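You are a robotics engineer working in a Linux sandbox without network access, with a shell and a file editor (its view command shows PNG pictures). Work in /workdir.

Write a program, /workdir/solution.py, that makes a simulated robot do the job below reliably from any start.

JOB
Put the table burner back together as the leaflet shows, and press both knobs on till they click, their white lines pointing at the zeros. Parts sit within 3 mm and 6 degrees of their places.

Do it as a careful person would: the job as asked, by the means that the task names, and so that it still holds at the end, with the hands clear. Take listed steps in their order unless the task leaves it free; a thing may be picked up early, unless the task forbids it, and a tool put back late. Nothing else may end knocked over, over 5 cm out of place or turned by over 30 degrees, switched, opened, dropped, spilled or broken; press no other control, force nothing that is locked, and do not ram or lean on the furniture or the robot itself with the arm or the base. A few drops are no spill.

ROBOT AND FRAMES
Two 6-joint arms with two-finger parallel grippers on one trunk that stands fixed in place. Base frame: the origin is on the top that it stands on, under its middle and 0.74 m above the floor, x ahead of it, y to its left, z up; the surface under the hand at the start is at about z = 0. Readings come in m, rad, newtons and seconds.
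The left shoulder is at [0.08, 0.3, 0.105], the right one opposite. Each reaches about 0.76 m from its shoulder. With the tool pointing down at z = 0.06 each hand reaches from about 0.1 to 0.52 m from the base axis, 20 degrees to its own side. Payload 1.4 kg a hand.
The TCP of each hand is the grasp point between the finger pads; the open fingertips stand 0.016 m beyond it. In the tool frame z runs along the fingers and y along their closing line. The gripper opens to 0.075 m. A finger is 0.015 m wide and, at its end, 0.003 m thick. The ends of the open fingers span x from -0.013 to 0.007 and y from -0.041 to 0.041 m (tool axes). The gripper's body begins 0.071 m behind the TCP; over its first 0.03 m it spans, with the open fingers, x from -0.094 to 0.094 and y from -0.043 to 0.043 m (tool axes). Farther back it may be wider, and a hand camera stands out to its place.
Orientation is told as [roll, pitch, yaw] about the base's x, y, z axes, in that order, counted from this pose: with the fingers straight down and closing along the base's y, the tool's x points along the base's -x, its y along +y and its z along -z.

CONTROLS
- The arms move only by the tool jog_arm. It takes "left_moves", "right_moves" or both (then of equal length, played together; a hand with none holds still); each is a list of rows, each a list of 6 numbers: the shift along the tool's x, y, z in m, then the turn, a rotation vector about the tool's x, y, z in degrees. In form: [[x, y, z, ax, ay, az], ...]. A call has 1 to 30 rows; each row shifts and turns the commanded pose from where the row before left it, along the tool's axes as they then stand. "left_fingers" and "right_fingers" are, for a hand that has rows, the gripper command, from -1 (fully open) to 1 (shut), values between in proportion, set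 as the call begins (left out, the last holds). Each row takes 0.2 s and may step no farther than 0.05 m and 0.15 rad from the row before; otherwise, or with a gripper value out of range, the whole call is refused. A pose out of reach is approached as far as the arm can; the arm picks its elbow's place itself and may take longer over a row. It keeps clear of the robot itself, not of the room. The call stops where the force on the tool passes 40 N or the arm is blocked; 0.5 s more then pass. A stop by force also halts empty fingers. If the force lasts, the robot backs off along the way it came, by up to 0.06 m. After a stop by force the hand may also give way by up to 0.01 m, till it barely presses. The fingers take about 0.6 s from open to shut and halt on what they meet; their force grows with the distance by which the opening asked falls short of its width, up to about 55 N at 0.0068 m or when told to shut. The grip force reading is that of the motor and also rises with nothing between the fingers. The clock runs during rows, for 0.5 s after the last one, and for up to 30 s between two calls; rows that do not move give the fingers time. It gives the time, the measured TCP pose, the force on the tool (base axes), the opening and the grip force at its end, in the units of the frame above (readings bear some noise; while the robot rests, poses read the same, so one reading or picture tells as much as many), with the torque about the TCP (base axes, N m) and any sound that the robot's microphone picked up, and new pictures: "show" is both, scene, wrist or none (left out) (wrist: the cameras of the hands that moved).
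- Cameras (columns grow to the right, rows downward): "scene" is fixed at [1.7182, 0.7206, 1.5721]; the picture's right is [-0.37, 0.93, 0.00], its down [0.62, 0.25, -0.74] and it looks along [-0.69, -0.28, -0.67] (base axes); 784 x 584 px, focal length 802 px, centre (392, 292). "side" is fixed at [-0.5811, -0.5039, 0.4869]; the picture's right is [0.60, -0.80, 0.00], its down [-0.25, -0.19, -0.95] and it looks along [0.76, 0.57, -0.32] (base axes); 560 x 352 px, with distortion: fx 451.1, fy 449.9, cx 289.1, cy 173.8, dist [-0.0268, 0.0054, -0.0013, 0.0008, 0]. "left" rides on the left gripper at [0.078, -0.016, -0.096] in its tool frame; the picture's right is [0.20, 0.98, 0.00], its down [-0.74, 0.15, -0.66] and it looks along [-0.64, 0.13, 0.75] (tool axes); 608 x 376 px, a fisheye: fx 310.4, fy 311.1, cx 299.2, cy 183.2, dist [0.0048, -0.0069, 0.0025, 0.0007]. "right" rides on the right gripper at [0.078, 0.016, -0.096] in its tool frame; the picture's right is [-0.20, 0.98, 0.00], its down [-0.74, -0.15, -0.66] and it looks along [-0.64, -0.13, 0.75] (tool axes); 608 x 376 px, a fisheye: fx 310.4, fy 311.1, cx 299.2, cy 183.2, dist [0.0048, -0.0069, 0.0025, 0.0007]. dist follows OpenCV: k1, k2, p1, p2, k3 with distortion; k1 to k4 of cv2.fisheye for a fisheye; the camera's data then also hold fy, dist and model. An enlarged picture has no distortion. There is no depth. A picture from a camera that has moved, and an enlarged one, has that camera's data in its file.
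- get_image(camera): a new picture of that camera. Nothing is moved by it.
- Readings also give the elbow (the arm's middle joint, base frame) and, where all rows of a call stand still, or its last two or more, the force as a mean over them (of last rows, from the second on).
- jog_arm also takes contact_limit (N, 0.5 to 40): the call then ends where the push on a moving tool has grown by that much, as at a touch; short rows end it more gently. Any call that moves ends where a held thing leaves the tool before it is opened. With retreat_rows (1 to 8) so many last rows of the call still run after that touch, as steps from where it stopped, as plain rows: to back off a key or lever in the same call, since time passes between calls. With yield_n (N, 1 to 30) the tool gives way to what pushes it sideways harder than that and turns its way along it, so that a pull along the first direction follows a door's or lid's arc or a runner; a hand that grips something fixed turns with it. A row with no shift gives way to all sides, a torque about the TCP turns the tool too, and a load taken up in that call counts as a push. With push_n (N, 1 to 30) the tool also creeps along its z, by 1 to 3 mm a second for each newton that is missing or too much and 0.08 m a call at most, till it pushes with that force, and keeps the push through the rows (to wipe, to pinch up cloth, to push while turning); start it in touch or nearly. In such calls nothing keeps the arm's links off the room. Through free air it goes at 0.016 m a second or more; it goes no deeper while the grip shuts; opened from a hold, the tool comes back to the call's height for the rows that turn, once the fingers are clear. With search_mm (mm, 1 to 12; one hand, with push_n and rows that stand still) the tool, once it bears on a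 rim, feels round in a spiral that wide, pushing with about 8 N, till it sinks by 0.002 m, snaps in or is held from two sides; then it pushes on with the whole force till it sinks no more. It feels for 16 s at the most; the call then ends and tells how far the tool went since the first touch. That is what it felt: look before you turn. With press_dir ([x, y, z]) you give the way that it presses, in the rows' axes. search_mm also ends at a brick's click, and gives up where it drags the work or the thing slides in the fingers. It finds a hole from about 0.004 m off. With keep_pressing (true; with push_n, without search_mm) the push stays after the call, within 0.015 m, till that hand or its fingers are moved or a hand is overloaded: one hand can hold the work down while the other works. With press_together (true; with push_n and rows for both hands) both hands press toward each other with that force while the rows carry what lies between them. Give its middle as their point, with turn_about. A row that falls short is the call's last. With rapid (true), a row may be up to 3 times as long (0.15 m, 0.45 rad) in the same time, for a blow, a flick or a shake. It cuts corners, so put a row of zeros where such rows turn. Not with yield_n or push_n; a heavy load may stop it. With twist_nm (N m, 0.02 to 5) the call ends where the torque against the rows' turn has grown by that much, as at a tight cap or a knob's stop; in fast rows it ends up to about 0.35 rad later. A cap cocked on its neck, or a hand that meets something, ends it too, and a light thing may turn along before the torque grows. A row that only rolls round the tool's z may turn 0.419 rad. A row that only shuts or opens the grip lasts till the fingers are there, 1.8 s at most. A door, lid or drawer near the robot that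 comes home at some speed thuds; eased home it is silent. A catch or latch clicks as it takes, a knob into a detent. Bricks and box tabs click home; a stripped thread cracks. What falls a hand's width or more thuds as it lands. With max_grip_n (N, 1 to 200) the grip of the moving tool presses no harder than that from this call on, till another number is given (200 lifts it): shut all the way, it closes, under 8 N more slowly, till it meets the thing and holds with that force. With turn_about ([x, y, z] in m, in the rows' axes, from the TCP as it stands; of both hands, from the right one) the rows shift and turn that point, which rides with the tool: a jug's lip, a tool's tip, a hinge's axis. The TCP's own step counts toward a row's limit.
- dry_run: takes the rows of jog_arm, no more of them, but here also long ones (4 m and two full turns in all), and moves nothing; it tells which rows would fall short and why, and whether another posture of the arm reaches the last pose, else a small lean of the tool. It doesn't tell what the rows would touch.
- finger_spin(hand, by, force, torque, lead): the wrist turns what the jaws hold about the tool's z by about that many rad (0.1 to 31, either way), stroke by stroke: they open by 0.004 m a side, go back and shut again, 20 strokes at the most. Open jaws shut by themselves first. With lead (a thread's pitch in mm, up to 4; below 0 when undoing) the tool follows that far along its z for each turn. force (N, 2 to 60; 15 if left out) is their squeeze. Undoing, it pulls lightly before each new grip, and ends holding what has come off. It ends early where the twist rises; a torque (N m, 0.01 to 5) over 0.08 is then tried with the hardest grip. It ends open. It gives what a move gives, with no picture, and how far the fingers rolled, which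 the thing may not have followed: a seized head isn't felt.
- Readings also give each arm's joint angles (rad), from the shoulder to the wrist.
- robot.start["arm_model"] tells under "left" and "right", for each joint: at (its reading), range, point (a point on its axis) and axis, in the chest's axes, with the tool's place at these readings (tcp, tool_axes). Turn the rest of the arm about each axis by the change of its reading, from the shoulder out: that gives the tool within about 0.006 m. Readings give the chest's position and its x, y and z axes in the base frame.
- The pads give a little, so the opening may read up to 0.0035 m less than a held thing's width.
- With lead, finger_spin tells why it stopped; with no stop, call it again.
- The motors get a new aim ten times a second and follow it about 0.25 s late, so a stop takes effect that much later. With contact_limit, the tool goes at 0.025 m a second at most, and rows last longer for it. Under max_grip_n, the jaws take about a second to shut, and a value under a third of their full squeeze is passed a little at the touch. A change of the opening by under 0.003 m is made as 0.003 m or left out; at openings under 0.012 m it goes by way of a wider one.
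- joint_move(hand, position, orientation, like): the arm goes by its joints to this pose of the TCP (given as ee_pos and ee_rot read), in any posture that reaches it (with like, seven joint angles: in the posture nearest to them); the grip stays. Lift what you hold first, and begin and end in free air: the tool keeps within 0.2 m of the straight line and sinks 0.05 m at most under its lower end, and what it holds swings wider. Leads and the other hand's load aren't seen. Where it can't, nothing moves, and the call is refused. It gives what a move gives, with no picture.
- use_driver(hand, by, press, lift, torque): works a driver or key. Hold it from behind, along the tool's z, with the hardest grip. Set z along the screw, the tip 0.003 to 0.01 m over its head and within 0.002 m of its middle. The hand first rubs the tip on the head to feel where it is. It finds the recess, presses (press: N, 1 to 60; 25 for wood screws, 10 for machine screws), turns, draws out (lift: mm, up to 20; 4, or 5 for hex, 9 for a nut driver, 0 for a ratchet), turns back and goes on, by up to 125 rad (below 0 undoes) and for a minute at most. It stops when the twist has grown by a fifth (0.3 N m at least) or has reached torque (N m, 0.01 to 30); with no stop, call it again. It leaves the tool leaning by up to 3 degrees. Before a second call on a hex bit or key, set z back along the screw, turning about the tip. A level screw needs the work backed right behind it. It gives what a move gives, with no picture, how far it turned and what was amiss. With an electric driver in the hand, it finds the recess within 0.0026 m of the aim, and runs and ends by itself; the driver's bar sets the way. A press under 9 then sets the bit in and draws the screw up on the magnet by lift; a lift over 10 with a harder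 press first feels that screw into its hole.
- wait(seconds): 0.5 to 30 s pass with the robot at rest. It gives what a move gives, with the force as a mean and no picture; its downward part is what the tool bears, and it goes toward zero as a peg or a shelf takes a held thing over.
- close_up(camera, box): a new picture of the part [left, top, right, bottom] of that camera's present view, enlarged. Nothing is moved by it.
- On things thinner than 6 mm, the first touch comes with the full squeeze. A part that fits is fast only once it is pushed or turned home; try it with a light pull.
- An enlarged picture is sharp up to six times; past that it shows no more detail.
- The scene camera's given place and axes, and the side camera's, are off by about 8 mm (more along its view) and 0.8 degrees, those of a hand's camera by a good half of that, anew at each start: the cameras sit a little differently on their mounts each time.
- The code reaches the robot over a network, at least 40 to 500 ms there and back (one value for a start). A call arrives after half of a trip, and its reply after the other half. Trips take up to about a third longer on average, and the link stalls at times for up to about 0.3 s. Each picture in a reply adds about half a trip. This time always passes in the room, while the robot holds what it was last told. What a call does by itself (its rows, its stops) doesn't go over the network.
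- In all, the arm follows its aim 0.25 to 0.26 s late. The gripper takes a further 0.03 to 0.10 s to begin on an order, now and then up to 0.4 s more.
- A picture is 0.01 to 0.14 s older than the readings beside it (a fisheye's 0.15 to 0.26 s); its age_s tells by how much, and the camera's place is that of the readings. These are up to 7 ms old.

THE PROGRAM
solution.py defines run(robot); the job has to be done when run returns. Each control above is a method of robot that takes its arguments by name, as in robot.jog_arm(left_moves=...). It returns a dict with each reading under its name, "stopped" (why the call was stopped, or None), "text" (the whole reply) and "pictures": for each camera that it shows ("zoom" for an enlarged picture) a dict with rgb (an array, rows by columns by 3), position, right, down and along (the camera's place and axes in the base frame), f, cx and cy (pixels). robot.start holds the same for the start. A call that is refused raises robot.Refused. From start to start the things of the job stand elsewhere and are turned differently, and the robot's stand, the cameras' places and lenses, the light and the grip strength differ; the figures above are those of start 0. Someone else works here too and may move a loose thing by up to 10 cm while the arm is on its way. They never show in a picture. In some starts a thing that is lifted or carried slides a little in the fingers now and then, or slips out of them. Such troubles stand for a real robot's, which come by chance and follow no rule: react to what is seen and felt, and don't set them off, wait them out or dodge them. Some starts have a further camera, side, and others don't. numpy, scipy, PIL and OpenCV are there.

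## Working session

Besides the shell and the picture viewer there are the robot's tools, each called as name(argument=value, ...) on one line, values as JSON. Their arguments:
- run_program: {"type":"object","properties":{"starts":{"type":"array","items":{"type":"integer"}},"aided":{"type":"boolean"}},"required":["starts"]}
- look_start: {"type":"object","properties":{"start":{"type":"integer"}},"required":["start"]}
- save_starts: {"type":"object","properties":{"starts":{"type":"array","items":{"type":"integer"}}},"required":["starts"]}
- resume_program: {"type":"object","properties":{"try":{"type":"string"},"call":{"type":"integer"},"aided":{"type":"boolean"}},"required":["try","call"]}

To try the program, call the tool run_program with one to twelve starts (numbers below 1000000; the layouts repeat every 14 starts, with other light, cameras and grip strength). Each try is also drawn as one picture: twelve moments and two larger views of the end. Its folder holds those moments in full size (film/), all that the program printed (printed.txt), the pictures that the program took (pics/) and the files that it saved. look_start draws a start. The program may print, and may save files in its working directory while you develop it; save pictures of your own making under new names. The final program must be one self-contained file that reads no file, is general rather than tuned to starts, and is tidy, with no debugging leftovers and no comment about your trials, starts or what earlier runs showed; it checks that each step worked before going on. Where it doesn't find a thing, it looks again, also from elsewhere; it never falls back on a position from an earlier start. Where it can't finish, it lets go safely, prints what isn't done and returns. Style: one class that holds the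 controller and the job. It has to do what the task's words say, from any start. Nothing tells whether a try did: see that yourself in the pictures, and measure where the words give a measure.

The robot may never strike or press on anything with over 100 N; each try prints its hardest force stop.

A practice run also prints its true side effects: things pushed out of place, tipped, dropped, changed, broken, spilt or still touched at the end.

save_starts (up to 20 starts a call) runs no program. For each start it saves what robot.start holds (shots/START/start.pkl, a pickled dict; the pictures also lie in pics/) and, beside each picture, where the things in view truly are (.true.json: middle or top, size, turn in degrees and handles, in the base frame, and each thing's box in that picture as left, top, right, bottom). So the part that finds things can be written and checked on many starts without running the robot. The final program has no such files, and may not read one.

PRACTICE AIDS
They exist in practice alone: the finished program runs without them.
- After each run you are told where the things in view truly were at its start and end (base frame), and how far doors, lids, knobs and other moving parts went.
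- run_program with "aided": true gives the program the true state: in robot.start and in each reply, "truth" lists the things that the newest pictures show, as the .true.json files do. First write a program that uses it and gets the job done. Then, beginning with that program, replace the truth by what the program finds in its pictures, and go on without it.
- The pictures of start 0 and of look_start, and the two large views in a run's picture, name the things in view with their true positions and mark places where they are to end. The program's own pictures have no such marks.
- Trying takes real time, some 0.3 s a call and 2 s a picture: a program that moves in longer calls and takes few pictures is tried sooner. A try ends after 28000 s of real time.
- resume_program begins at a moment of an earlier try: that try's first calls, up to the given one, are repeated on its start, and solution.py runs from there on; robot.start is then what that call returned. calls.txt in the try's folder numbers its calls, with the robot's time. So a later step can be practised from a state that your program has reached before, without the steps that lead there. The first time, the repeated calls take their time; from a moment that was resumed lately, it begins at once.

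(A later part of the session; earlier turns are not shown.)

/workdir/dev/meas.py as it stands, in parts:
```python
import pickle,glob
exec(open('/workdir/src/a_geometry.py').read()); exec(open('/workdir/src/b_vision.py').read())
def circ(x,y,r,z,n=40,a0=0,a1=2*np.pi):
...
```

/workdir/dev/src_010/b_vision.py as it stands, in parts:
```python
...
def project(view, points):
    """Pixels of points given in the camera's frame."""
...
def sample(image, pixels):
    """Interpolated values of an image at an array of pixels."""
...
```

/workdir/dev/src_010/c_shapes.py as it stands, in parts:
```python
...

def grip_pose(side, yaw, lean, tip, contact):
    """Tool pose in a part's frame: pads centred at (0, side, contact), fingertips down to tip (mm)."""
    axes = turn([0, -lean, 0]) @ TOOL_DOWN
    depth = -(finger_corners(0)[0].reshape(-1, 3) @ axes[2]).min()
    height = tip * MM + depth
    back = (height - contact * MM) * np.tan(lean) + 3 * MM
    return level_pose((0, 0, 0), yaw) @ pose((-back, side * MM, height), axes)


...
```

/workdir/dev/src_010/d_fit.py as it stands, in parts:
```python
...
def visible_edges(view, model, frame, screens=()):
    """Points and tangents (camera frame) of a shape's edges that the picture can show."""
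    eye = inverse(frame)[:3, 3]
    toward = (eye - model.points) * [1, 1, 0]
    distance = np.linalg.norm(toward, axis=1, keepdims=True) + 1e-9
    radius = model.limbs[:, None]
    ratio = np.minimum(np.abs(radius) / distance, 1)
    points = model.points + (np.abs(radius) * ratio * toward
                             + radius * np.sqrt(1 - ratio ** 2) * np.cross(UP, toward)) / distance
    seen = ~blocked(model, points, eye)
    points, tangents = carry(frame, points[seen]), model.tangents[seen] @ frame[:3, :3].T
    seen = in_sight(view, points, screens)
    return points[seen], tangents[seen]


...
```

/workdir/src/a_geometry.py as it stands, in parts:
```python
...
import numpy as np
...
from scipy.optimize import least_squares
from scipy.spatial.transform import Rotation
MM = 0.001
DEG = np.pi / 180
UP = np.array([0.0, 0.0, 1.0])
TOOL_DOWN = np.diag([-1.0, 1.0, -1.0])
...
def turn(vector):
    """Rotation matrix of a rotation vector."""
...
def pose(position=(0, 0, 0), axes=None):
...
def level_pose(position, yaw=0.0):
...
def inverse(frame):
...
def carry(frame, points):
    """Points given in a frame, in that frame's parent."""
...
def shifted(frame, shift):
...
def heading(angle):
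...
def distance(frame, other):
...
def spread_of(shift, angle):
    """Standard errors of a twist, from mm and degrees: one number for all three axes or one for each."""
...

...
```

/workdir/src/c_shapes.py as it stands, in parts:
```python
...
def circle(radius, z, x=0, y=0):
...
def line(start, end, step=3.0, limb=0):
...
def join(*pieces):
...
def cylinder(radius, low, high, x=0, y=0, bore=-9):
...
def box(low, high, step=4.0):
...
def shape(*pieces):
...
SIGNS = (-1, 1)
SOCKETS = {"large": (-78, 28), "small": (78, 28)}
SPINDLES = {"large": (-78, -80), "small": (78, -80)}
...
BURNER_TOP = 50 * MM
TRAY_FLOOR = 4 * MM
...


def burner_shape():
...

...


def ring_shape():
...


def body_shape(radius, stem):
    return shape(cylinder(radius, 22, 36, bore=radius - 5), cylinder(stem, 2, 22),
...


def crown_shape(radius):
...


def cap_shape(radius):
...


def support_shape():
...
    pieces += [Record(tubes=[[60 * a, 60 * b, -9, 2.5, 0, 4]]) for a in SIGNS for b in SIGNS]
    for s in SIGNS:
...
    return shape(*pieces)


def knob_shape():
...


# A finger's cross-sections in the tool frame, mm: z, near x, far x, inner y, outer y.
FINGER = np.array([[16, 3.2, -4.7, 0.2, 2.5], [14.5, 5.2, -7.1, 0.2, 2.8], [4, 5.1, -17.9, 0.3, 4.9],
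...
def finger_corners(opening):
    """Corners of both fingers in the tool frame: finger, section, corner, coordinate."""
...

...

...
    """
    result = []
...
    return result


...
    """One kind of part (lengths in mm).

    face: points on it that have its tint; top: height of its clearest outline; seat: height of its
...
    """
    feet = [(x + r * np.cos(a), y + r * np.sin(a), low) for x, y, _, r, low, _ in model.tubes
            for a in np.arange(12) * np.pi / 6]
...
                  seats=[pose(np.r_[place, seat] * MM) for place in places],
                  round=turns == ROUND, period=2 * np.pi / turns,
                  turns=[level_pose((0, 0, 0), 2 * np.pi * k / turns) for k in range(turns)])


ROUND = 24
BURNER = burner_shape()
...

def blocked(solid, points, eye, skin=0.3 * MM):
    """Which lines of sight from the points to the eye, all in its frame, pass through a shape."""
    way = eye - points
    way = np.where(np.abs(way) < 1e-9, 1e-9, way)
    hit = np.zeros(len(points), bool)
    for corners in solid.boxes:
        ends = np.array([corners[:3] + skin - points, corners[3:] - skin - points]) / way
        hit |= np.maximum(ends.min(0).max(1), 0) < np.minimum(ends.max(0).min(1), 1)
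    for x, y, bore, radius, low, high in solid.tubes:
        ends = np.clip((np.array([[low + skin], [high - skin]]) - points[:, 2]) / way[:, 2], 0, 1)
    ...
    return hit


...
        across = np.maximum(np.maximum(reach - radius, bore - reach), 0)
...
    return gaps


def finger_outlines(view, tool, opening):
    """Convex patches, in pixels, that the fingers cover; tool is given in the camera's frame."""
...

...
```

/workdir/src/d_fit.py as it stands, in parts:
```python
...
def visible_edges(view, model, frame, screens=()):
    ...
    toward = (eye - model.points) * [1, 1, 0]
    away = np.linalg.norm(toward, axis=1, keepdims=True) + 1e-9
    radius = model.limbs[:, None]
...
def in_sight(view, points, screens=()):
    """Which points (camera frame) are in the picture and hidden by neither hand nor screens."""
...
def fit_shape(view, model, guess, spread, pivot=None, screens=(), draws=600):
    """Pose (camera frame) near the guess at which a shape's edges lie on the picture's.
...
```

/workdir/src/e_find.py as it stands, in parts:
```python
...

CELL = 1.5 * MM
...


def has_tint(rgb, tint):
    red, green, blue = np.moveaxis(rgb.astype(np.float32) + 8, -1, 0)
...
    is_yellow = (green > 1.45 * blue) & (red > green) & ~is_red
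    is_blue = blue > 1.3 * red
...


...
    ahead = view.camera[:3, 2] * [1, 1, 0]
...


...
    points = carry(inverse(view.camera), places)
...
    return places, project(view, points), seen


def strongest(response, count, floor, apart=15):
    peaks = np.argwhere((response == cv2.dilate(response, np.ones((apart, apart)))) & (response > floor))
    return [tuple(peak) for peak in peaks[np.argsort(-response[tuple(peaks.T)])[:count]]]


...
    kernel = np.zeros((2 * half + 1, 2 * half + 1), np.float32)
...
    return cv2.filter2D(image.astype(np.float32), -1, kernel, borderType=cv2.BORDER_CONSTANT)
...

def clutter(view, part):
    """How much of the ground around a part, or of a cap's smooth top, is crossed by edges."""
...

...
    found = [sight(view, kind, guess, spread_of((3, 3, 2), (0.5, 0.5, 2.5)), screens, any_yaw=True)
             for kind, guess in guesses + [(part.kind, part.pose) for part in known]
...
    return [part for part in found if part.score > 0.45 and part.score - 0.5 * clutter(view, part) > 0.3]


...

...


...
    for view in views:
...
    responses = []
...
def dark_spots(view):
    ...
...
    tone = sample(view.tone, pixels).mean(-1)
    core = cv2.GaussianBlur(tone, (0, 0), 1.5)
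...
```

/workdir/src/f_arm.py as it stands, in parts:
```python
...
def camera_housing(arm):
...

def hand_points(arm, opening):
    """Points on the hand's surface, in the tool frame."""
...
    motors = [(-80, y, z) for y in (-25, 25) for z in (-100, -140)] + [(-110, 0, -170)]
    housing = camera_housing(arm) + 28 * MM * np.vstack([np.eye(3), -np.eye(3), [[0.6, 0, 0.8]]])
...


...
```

```bash
cd /workdir; cp -r src dev/src_010; python - <<'EOF'
import re
def sub(path, old, new):
    s=open(path).read(); assert s.count(old)==1,(path,old,s.count(old)); open(path,'w').write(s.replace(old,new))
def between(path, start, end, new):
    s=open(path).read(); a=s.index(start); b=s.index(end,a) if end else len(s); open(path,'w').write(s[:a]+new+s[b:])

sub('src/a_geometry.py','from scipy.optimize','from scipy.ndimage import zoom\nfrom scipy.optimize')
open('src/a_geometry.py','a').write('''

def without(items, *gone):
    return [item for item in items if not any(item is other for other in gone)]
''')

p='src/c_shapes.py'
sub(p,'TRAY_FLOOR = 4 * MM\n','TRAY_FLOOR = 4 * MM\nTRAY_HALF = np.array([132.5, 162.5]) * MM\n')
between(p,'def ring_shape','# A finger','''def tray_shape():
    x, y = TRAY_HALF / MM
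    return shape(*[box((-x, (y - 6) * s, 0), (x, y * s, 14)) for s in SIGNS],
                 *[box(((x - 6) * s, -y, 0), (x * s, y, 14)) for s in SIGNS])


def ring_shape():
    walls = [[0, 0, 50.3, 53.3, 9, 12.2], [0, 0, 49.3, 51.8, 2.2, 9], [0, 0, 31.1, 50.3, 0, 2.2]]
    return shape(circle(53.3, 12.2), circle(50.3, 12.2), circle(48.3, 2.2), circle(31.1, 2.2), Record(tubes=walls))


def body_shape(radius, stem):
    return shape(cylinder(radius, 22, 36, bore=radius - 5), cylinder(stem, 2, 22),
                 circle(radius - 4, 36), circle(radius - 5, 35), Record(tubes=[[0, 0, -9, radius, 22, 30]]))


def crown_shape(radius):
    return shape(cylinder(radius, 5, 16, bore=radius - 9), circle(radius - 8, 16), circle(radius - 9, 15),
                 Record(tubes=[[0, 0, -9, radius - 8, 0, 10]]))


def cap_shape(radius):
    return shape(cylinder(radius, 6.2, 12.2), Record(tubes=[[0, 0, -9, radius - 10, 0, 7]]))


def support_shape():
    pieces = [cylinder(3.8, 3.5, 35.7, 60 * a, 60 * b) for a in SIGNS for b in SIGNS]
    pieces += [Record(tubes=[[60 * a, 60 * b, -9, 2.5, 0, 4]]) for a in SIGNS for b in SIGNS]
    for s in SIGNS:
        pieces += [box((-63.8, 60 * s - 3.8, 35.7), (63.8, 60 * s + 3.8, 44.1), 5),
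                   box((60 * s - 3.8, -63.8, 35.7), (60 * s + 3.8, 63.8, 44.1), 5),
                   box((35.3 * s, -3.7, 45.5), (63.8 * s, 3.7, 54.2)),
                   box((-3.7, 35.3 * s, 45.5), (3.7, 63.8 * s, 54.2))]
    return shape(*pieces)


def knob_shape():
    stripe = [line((1.5 * s, 2.9, 24.6), (1.5 * s, 17.4, 24.6), 1.2) for s in SIGNS]
    stripe += [line((-1.5, y, 24.6), (1.5, y, 24.6), 1.2) for y in (2.9, 17.4)]
    return shape(cylinder(17.9, 0.1, 8.1), box((-5.9, -16.7, 8.1), (5.9, 16.7, 23.2), 2), *stripe)


''')
between(p,'def grip_pose','def blocked','''def grips(width, tip, contact, yaw=0, cant=0, cost=0):
    """Ways to grip a part, with the tool leaning more or less about its closing line (mm and degrees).

    The pads meet the part around the contact point and the fingertips reach down to the height tip.
    """
    result = []
    for lean in (0, 6, 12, 17, 22, 26, 34, -11, -22):
        axes = turn([cant * DEG, 0, 0]) @ turn([0, -lean * DEG, 0]) @ TOOL_DOWN
        height = tip * MM - (finger_corners(0).reshape(-1, 3) @ axes[2]).min()
        middle = np.subtract(contact, (3, 0, 0)) * MM
        tool = level_pose((0, 0, 0), yaw * DEG) @ pose(middle + axes[:, 2] * (height - middle[2]) / axes[2, 2], axes)
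        result.append(Record(pose=tool, hold=inverse(tool), width=width * MM, opening=min(width + 15, 75) * MM,
                             tip=tip * MM, cost=cost + (lean / 14) ** 2))
    return result


def part_kind(name, model, tint, face, top, seat, depth, places, turns, *grip_sets):
    """One kind of part (lengths in mm).

    face: points on it that have its tint; top: height of its clearest outline; seat: height of its
    underside once it is in place; depth: how far it sinks in; turns: its order of symmetry.
    """
    feet = [(x + r * np.cos(a), y + r * np.sin(a), low) for x, y, _, r, low, _ in model.tubes
            for a in np.arange(12) * np.pi / 6]
    return Record(name=name, shape=model, tint=tint, face=shape(face).points, top=top * MM, depth=depth * MM,
                  grips=sum(grip_sets, []), hull=np.vstack([model.points[::3], feet]),
                  radius=np.linalg.norm(model.points[:, :2], axis=1).max(), height=model.extent[2],
                  seats=[pose(np.r_[place, seat] * MM) for place in places],
                  round=turns == ROUND, period=2 * np.pi / turns,
                  turns=[level_pose((0, 0, 0), 2 * np.pi * k / turns) for k in range(turns)])


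ROUND = 24
BURNER = burner_shape()
TRAY = tray_shape()
RING = part_kind("drip ring", ring_shape(), "grey", circle(36, 2.2), 12.2, 50, 6.5, SOCKETS.values(), ROUND,
                 *[grips(2.5, 3.5, (0, 51 * s, 9), cant=-8.5 * s) for s in SIGNS])
BODIES = [part_kind(f"{size} burner body", body_shape(radius, stem), "grey", circle(radius - 2, 36), 36, 34, 22,
                    [SOCKETS[size]], ROUND, grips(2 * radius, 22, (0, 0, 30)))
          for size, radius, stem in (("large", 27, 15.7), ("small", 21, 12.2))]
CROWNS = [part_kind(f"{size} flame crown", crown_shape(radius), "yellow", circle(radius - 4, 16), 16, 65, 5,
                    [SOCKETS[size]], ROUND, grips(2 * radius, 4, (0, 0, 11)))
          for size, radius in (("large", 29), ("small", 23))]
CAPS = [part_kind(f"{size} burner cap", cap_shape(radius), "grey", circle(radius - 8, 13), 12.2, 75, 6,
                  [SOCKETS[size]], ROUND, grips(2 * radius, 4.5, (0, 0, 9)))
        for size, radius in (("large", 29), ("small", 23))]
SUPPORT = part_kind("pan support", support_shape(), "grey",
                    join(*[line((-60, 60 * s, 44), (60, 60 * s, 44), 10) for s in SIGNS]), 44.1, 44, 6,
                    SOCKETS.values(), 4, *[grips(8, 27, (21, 60 * s, 40)) for s in SIGNS],
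                    *[grips(29, 43, (0, 49.5 * s, 49), cost=1.5) for s in SIGNS])
KNOB = part_kind("knob", knob_shape(), "red", circle(11, 8), 8.1, 53, 12, SPINDLES.values(), 1,
                 *[grips(12, 10, (0, 0, 18), yaw) for yaw in (90, 270)],
                 *[grips(34, 10, (0, 0, 18), yaw, cost=0.8) for yaw in (0, 180)])
# In the leaflet's order.
KINDS = [RING, *BODIES, *CROWNS, *CAPS, SUPPORT, KNOB]


''')
between(p,'def clearance','def finger_outlines','''def clearance(solid, frame, points):
    """Distance of points from a shape at a pose and from all that lies under it; far points get 0.1 m."""
    local, gaps = carry(inverse(frame), points), np.full(len(points), 0.1)
    near = np.all(np.abs(local) < solid.extent + 40 * MM, axis=1)
    if near.any():
        local = local[near]
        beyond = np.maximum((solid.boxes[:, None, :3] - local) * [1, 1, 0], local - solid.boxes[:, None, 3:])
        x, y, bore, radius, _, high = solid.tubes.T[..., None]
        reach = np.hypot(local[:, 0] - x, local[:, 1] - y)
        across = np.maximum(np.maximum(reach - radius, bore - reach), 0)
        gaps[near] = np.vstack([np.linalg.norm(np.maximum(beyond, 0), axis=-1),
                                np.hypot(across, np.maximum(local[:, 2] - high, 0))]).min(0)
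    return gaps


''')

p='src/d_fit.py'
s=open(p).read(); s=s.replace('distance = np.linalg','away = np.linalg').replace('/ distance','/ away'); open(p,'w').write(s)

p='src/e_find.py'
between(p,'CELL = 1.5','def clutter','''CELL = 1.5 * MM
GROUND_CELL = 4 * MM
GROUND = np.dstack(np.meshgrid(np.arange(0.06, 0.72, GROUND_CELL), np.arange(-0.84, 0.84, GROUND_CELL), 0))


def has_tint(rgb, tint):
    red, green, blue = np.moveaxis(rgb.astype(np.float32) + 8, -1, 0)
    is_red = (red > 1.35 * green) & (red - green > 2.5 * (green - blue))
    is_yellow = (green > 1.45 * blue) & (red > green) & ~is_red
    is_blue = blue > 1.3 * red
    return {"red": is_red, "yellow": is_yellow, "blue": is_blue, "grey": ~(is_red | is_yellow | is_blue)}[tint]


def plane_ahead(view, height):
    """A level frame in the middle of what a camera sees at this height."""
    ahead = view.camera[:3, 2] * [1, 1, 0]
    x, y, _ = view.camera[:3, 3] + 0.22 * ahead / np.linalg.norm(ahead)
    return pose((x, y, height))


def plan_view(view, plane, half=0.3, cell=CELL):
    """The picture laid on a frame's ground plane: the cells' places, their pixels and which are seen."""
    steps = np.arange(-half, half, cell)
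    places = carry(plane, np.dstack(np.meshgrid(steps, steps, 0)))
    points = carry(inverse(view.camera), places)
    seen = in_sight(view, points.reshape(-1, 3)).reshape(len(steps), -1)
    return places, project(view, points), seen


def strongest(response, count, floor, apart=15):
    peaks = np.argwhere((response == cv2.dilate(response, np.ones((apart, apart)))) & (response > floor))
    return [tuple(peak) for peak in peaks[np.argsort(-response[tuple(peaks.T)])[:count]]]


def correlate(image, offsets, values):
    """For every cell, the mean of the image at the offsets (in cells), weighted by the values."""
    half = int(np.abs(offsets[:, :2]).max()) + 1
    kernel = np.zeros((2 * half + 1, 2 * half + 1), np.float32)
    column, row = np.round(offsets[:, :2]).astype(int).T + half
    np.add.at(kernel, (row, column), values / len(offsets))
    return cv2.filter2D(image.astype(np.float32), -1, kernel, borderType=cv2.BORDER_CONSTANT)


def propose(view, kind, plane, half=0.3, cell=CELL):
    """Rough poses, each with its strength, at which a part of this kind may stand on a plane."""
    places, pixels, seen = plan_view(view, plane @ pose(UP * kind.top), half, cell)
    tone = sample(view.tone, pixels)
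    gradient = cv2.Sobel(tone, -1, 1, 0) + 1j * cv2.Sobel(tone, -1, 0, 1)
    field = (gradient ** 2).sum(-1)
    field = seen * field / (np.abs(field) + 0.5)
    field = [cv2.GaussianBlur(part, (0, 0), 0.8) for part in (field.real, field.imag)]
    tinted = has_tint(sample(view.rgb, pixels), kind.tint)
    level = (np.abs(kind.shape.points[:, 2] - kind.top) < 0.2 * MM) & (kind.shape.tangents[:, 2] == 0)
    yaws = np.arange(0, kind.period, cell / 0.024) if kind is SUPPORT else [0.0]
    responses = []
    for yaw in yaws:
        frame = level_pose((0, 0, 0), yaw)
        points = carry(frame, kind.shape.points[level]) / cell
        across = -(carry(frame, kind.shape.tangents[level]) @ [1, 1j, 0]) ** 2
        outline = correlate(field[0], points, across.real) + correlate(field[1], points, across.imag)
        if kind is KNOB:
            outline = 0.5 * outline + correlate(tinted, 0.8 * points, 0.4) - correlate(tinted, 1.5 * points, 0.8)
        responses.append(outline * correlate(tinted, carry(frame, kind.face) / cell, 1.0) ** 2)
    best = np.argmax(responses, axis=0)
    response = np.max(responses, axis=0) * (np.linalg.norm(places - view.camera[:3, 3], axis=-1) < 0.44)
    return [(response[peak], pose(places[peak], plane[:3, :3]) @ level_pose(-UP * kind.top, yaws[best[peak]]))
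            for peak in strongest(response, 5, 0.1)]


def looks_like(view, kind, frame, screens=()):
    """Whether the colours agree with a part of this kind at this pose (camera frame)."""
    def colours(points):
        points = carry(frame, points)
        return sample(view.rgb, project(view, points[in_sight(view, points, screens)]))

    face = colours(kind.face)
    if len(face) < 4 or view.fisheye is not None and has_tint(face, kind.tint).mean() < 0.5:
        return False
    if kind is KNOB:
        stripe = shape(line((0, 6, 24.6), (0, 15, 24.6), 1)).points
        white, plain = colours(stripe), colours(stripe * [1, -1, 1])
        return min(len(white), len(plain)) < 3 or white[:, 1].mean() > plain[:, 1].mean() + 12
    return True


def sight(view, kind, guess, spread, screens=(), any_yaw=False):
    """The best fit of a part near a guessed pose, with both poses in the base frame."""
    yaws = np.arange(12) * 30 * DEG if any_yaw and kind is KNOB else [0.0]
    spread = np.r_[spread[:5], 12 * DEG if len(yaws) > 1 else 1e-3 if kind.round else spread[5]]
    fits = [fit_shape(view, kind.shape, inverse(view.camera) @ guess @ level_pose((0, 0, 0), yaw), spread,
                      screens=screens) for yaw in yaws]
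    for fit in fits:
        fit.score *= looks_like(view, kind, fit.pose, screens) * min(1, fit.count / (0.2 * len(kind.shape.points)))
    best = max(fits, key=lambda fit: fit.score)
    return Record(kind=kind, pose=view.camera @ best.pose, score=best.score, merit=(best.score - 0.3) * best.count)


def shows(view, kind, frame, screens=()):
    """Whether most of a part at this pose would be in the picture."""
    return in_sight(view, carry(inverse(view.camera) @ frame, kind.hull), screens).mean() > 0.55


''')
between(p,'def find_parts','    tone = sample(view.tone, pixels).mean(-1)','''def find_parts(view, screens=(), known=()):
    """The parts that stand upright and clear on a tray or the table."""
    guesses = [(kind, guess) for kind in KINDS for _, guess in propose(view, kind, plane_ahead(view, TRAY_FLOOR))]
    found = [sight(view, kind, guess, spread_of((3, 3, 2), (0.5, 0.5, 2.5)), screens, any_yaw=True)
             for kind, guess in guesses + [(part.kind, part.pose) for part in known]
             if shows(view, kind, guess, screens)]
    return [part for part in found if part.score > 0.45 and part.score - 0.5 * clutter(view, part) > 0.3]


def find_strayed(view, kind, screens=(), known=()):
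    """The best fits of a part, other than the known ones, that lies under the hand at any height and slant."""
    def possible(frame):
        return (-15 * MM < carry(frame, kind.hull)[:, 2].min() < 0.11
                and all(distance(frame, other) > 20 * MM for other in known))

    tool = view.camera @ view.tool
    middle = tool[:3, 3] + tool[:3, 2] * (40 * MM - tool[2, 3]) / tool[2, 2]
    step = 13 if kind.radius > 50 * MM else 19
    slants = [heading(way) * slant * DEG for slant in range(0, 6 * step, step) for way in
              np.linspace(0, 2 * np.pi, 1 + int(360 / step * np.sin(slant * DEG)), endpoint=False)]
    planes = [pose(middle, turn(slant)) @ pose(UP * offset * MM) for slant in slants for offset in range(-80, 81, 20)]
    guesses = [guess for plane in planes if (inverse(plane) @ view.camera)[2, 3] > 80 * MM
               for guess in propose(view, kind, plane, 0.11 + kind.radius, CELL + kind.radius / 60)
               if possible(guess[1])]
    found = [sight(view, kind, guess, spread_of((4, 4, 7), (6, 6, 4)), screens, any_yaw=True)
             for _, guess in sorted(guesses, key=lambda guess: -guess[0])[:40]]
    return sorted((part for part in found if possible(part.pose)), key=lambda part: -part.score)[:4]


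def find_trays(views):
    """The poses of the blue trays, one on each side."""
    votes, weights = np.zeros((2, *GROUND.shape[:2]))
    for view in views:
        points = carry(inverse(view.camera), GROUND + UP * 12 * MM)
        weight = view.ground * np.linalg.norm(points, axis=-1) ** -6
        votes += weight * (2.0 * has_tint(sample(view.rgb, project(view, points)), "blue") - 1)
        weights += weight
    blue = votes / np.maximum(weights, 1)
    offsets = np.array(list(product(range(-60, 61), range(-60, 61), [0])))
    yaws = np.arange(-90, 90, 1.5) * DEG
    responses = []
    for yaw in yaws:
        beyond = (np.abs(offsets @ turn(UP * yaw))[:, :2] * GROUND_CELL - TRAY_HALF).max(1)
        near = beyond < 25 * MM
        responses.append(correlate(blue, offsets[near], np.clip(-beyond[near] / GROUND_CELL, -1, 1)))
    best = np.argmax(responses, axis=0)
    return [level_pose(GROUND[peak], yaws[best[peak]]) for peak in strongest(np.max(responses, axis=0), 2, 0.3, 101)]


def find_bare_ground(views, trays, corners):
    """A map of the ground's height on the trays' floors and on the bare table between trays and corners."""
    bare, patch = np.zeros(GROUND.shape[:2], bool), np.ones((5, 5), np.uint8)
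    for view in views:
        tone = sample(view.tone, project(view, carry(inverse(view.camera), GROUND)))
        even = cv2.morphologyEx(tone, cv2.MORPH_GRADIENT, patch).max(-1) < 0.2
        bare |= even & (cv2.erode(view.ground.astype(np.uint8), patch) > 0)
    corners = np.vstack([corners, *(carry(tray, TRAY.points) for tray in trays)])
    between = cv2.fillConvexPoly(np.zeros(bare.shape, np.uint8), cv2.convexHull(ground_cells(corners).astype(int)), 1)
    heights = np.where(bare & (between > 0), 0, np.nan).astype(np.float32)
    for tray in trays:
        beyond = (np.abs(carry(inverse(tray), GROUND))[..., :2] - TRAY_HALF).max(-1)
        heights[beyond < 6 * MM] = np.nan
        heights[beyond < -12 * MM] = TRAY_FLOOR
    return heights


def ground_cells(points):
    return (points - GROUND[0, 0])[..., :2] / GROUND_CELL


def dark_spots(view):
    """Places (base frame) of small dark spots on an even ground at the height of the burner's top."""
    places, pixels, seen = plan_view(view, plane_ahead(view, BURNER_TOP))
''')

between('src/f_arm.py','def hand_points',None,'''def hand_points(arm, opening):
    """Points on the hand's surface, in the tool frame."""
    fingers = zoom(finger_corners(opening)[:, :, [0, 1, 2, 3, 4, 0]], (1, 19 / 7, 16 / 6, 1), order=1)
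    palm = [(x, y, -56) for x in range(-90, 11, 10) for y in range(-50, 51, 10)]
    motors = [(-80, y, z) for y in (-25, 25) for z in (-100, -140)] + [(-110, 0, -170)]
    housing = camera_housing(arm) + 28 * MM * np.vstack([np.eye(3), -np.eye(3), [[0.6, 0, 0.8]]])
    return np.vstack([fingers.reshape(-1, 3), np.array(palm + motors) * MM, housing])


def drawn_back(tool, length):
    """A tool pose moved as nearly upward as the fingers can slide past what lies between them."""
    way = UP - tool[2, 1] * tool[:3, 1]
    return shifted(tool, way / np.linalg.norm(way) * length)
''')
EOF
```

```text
(no output)
```

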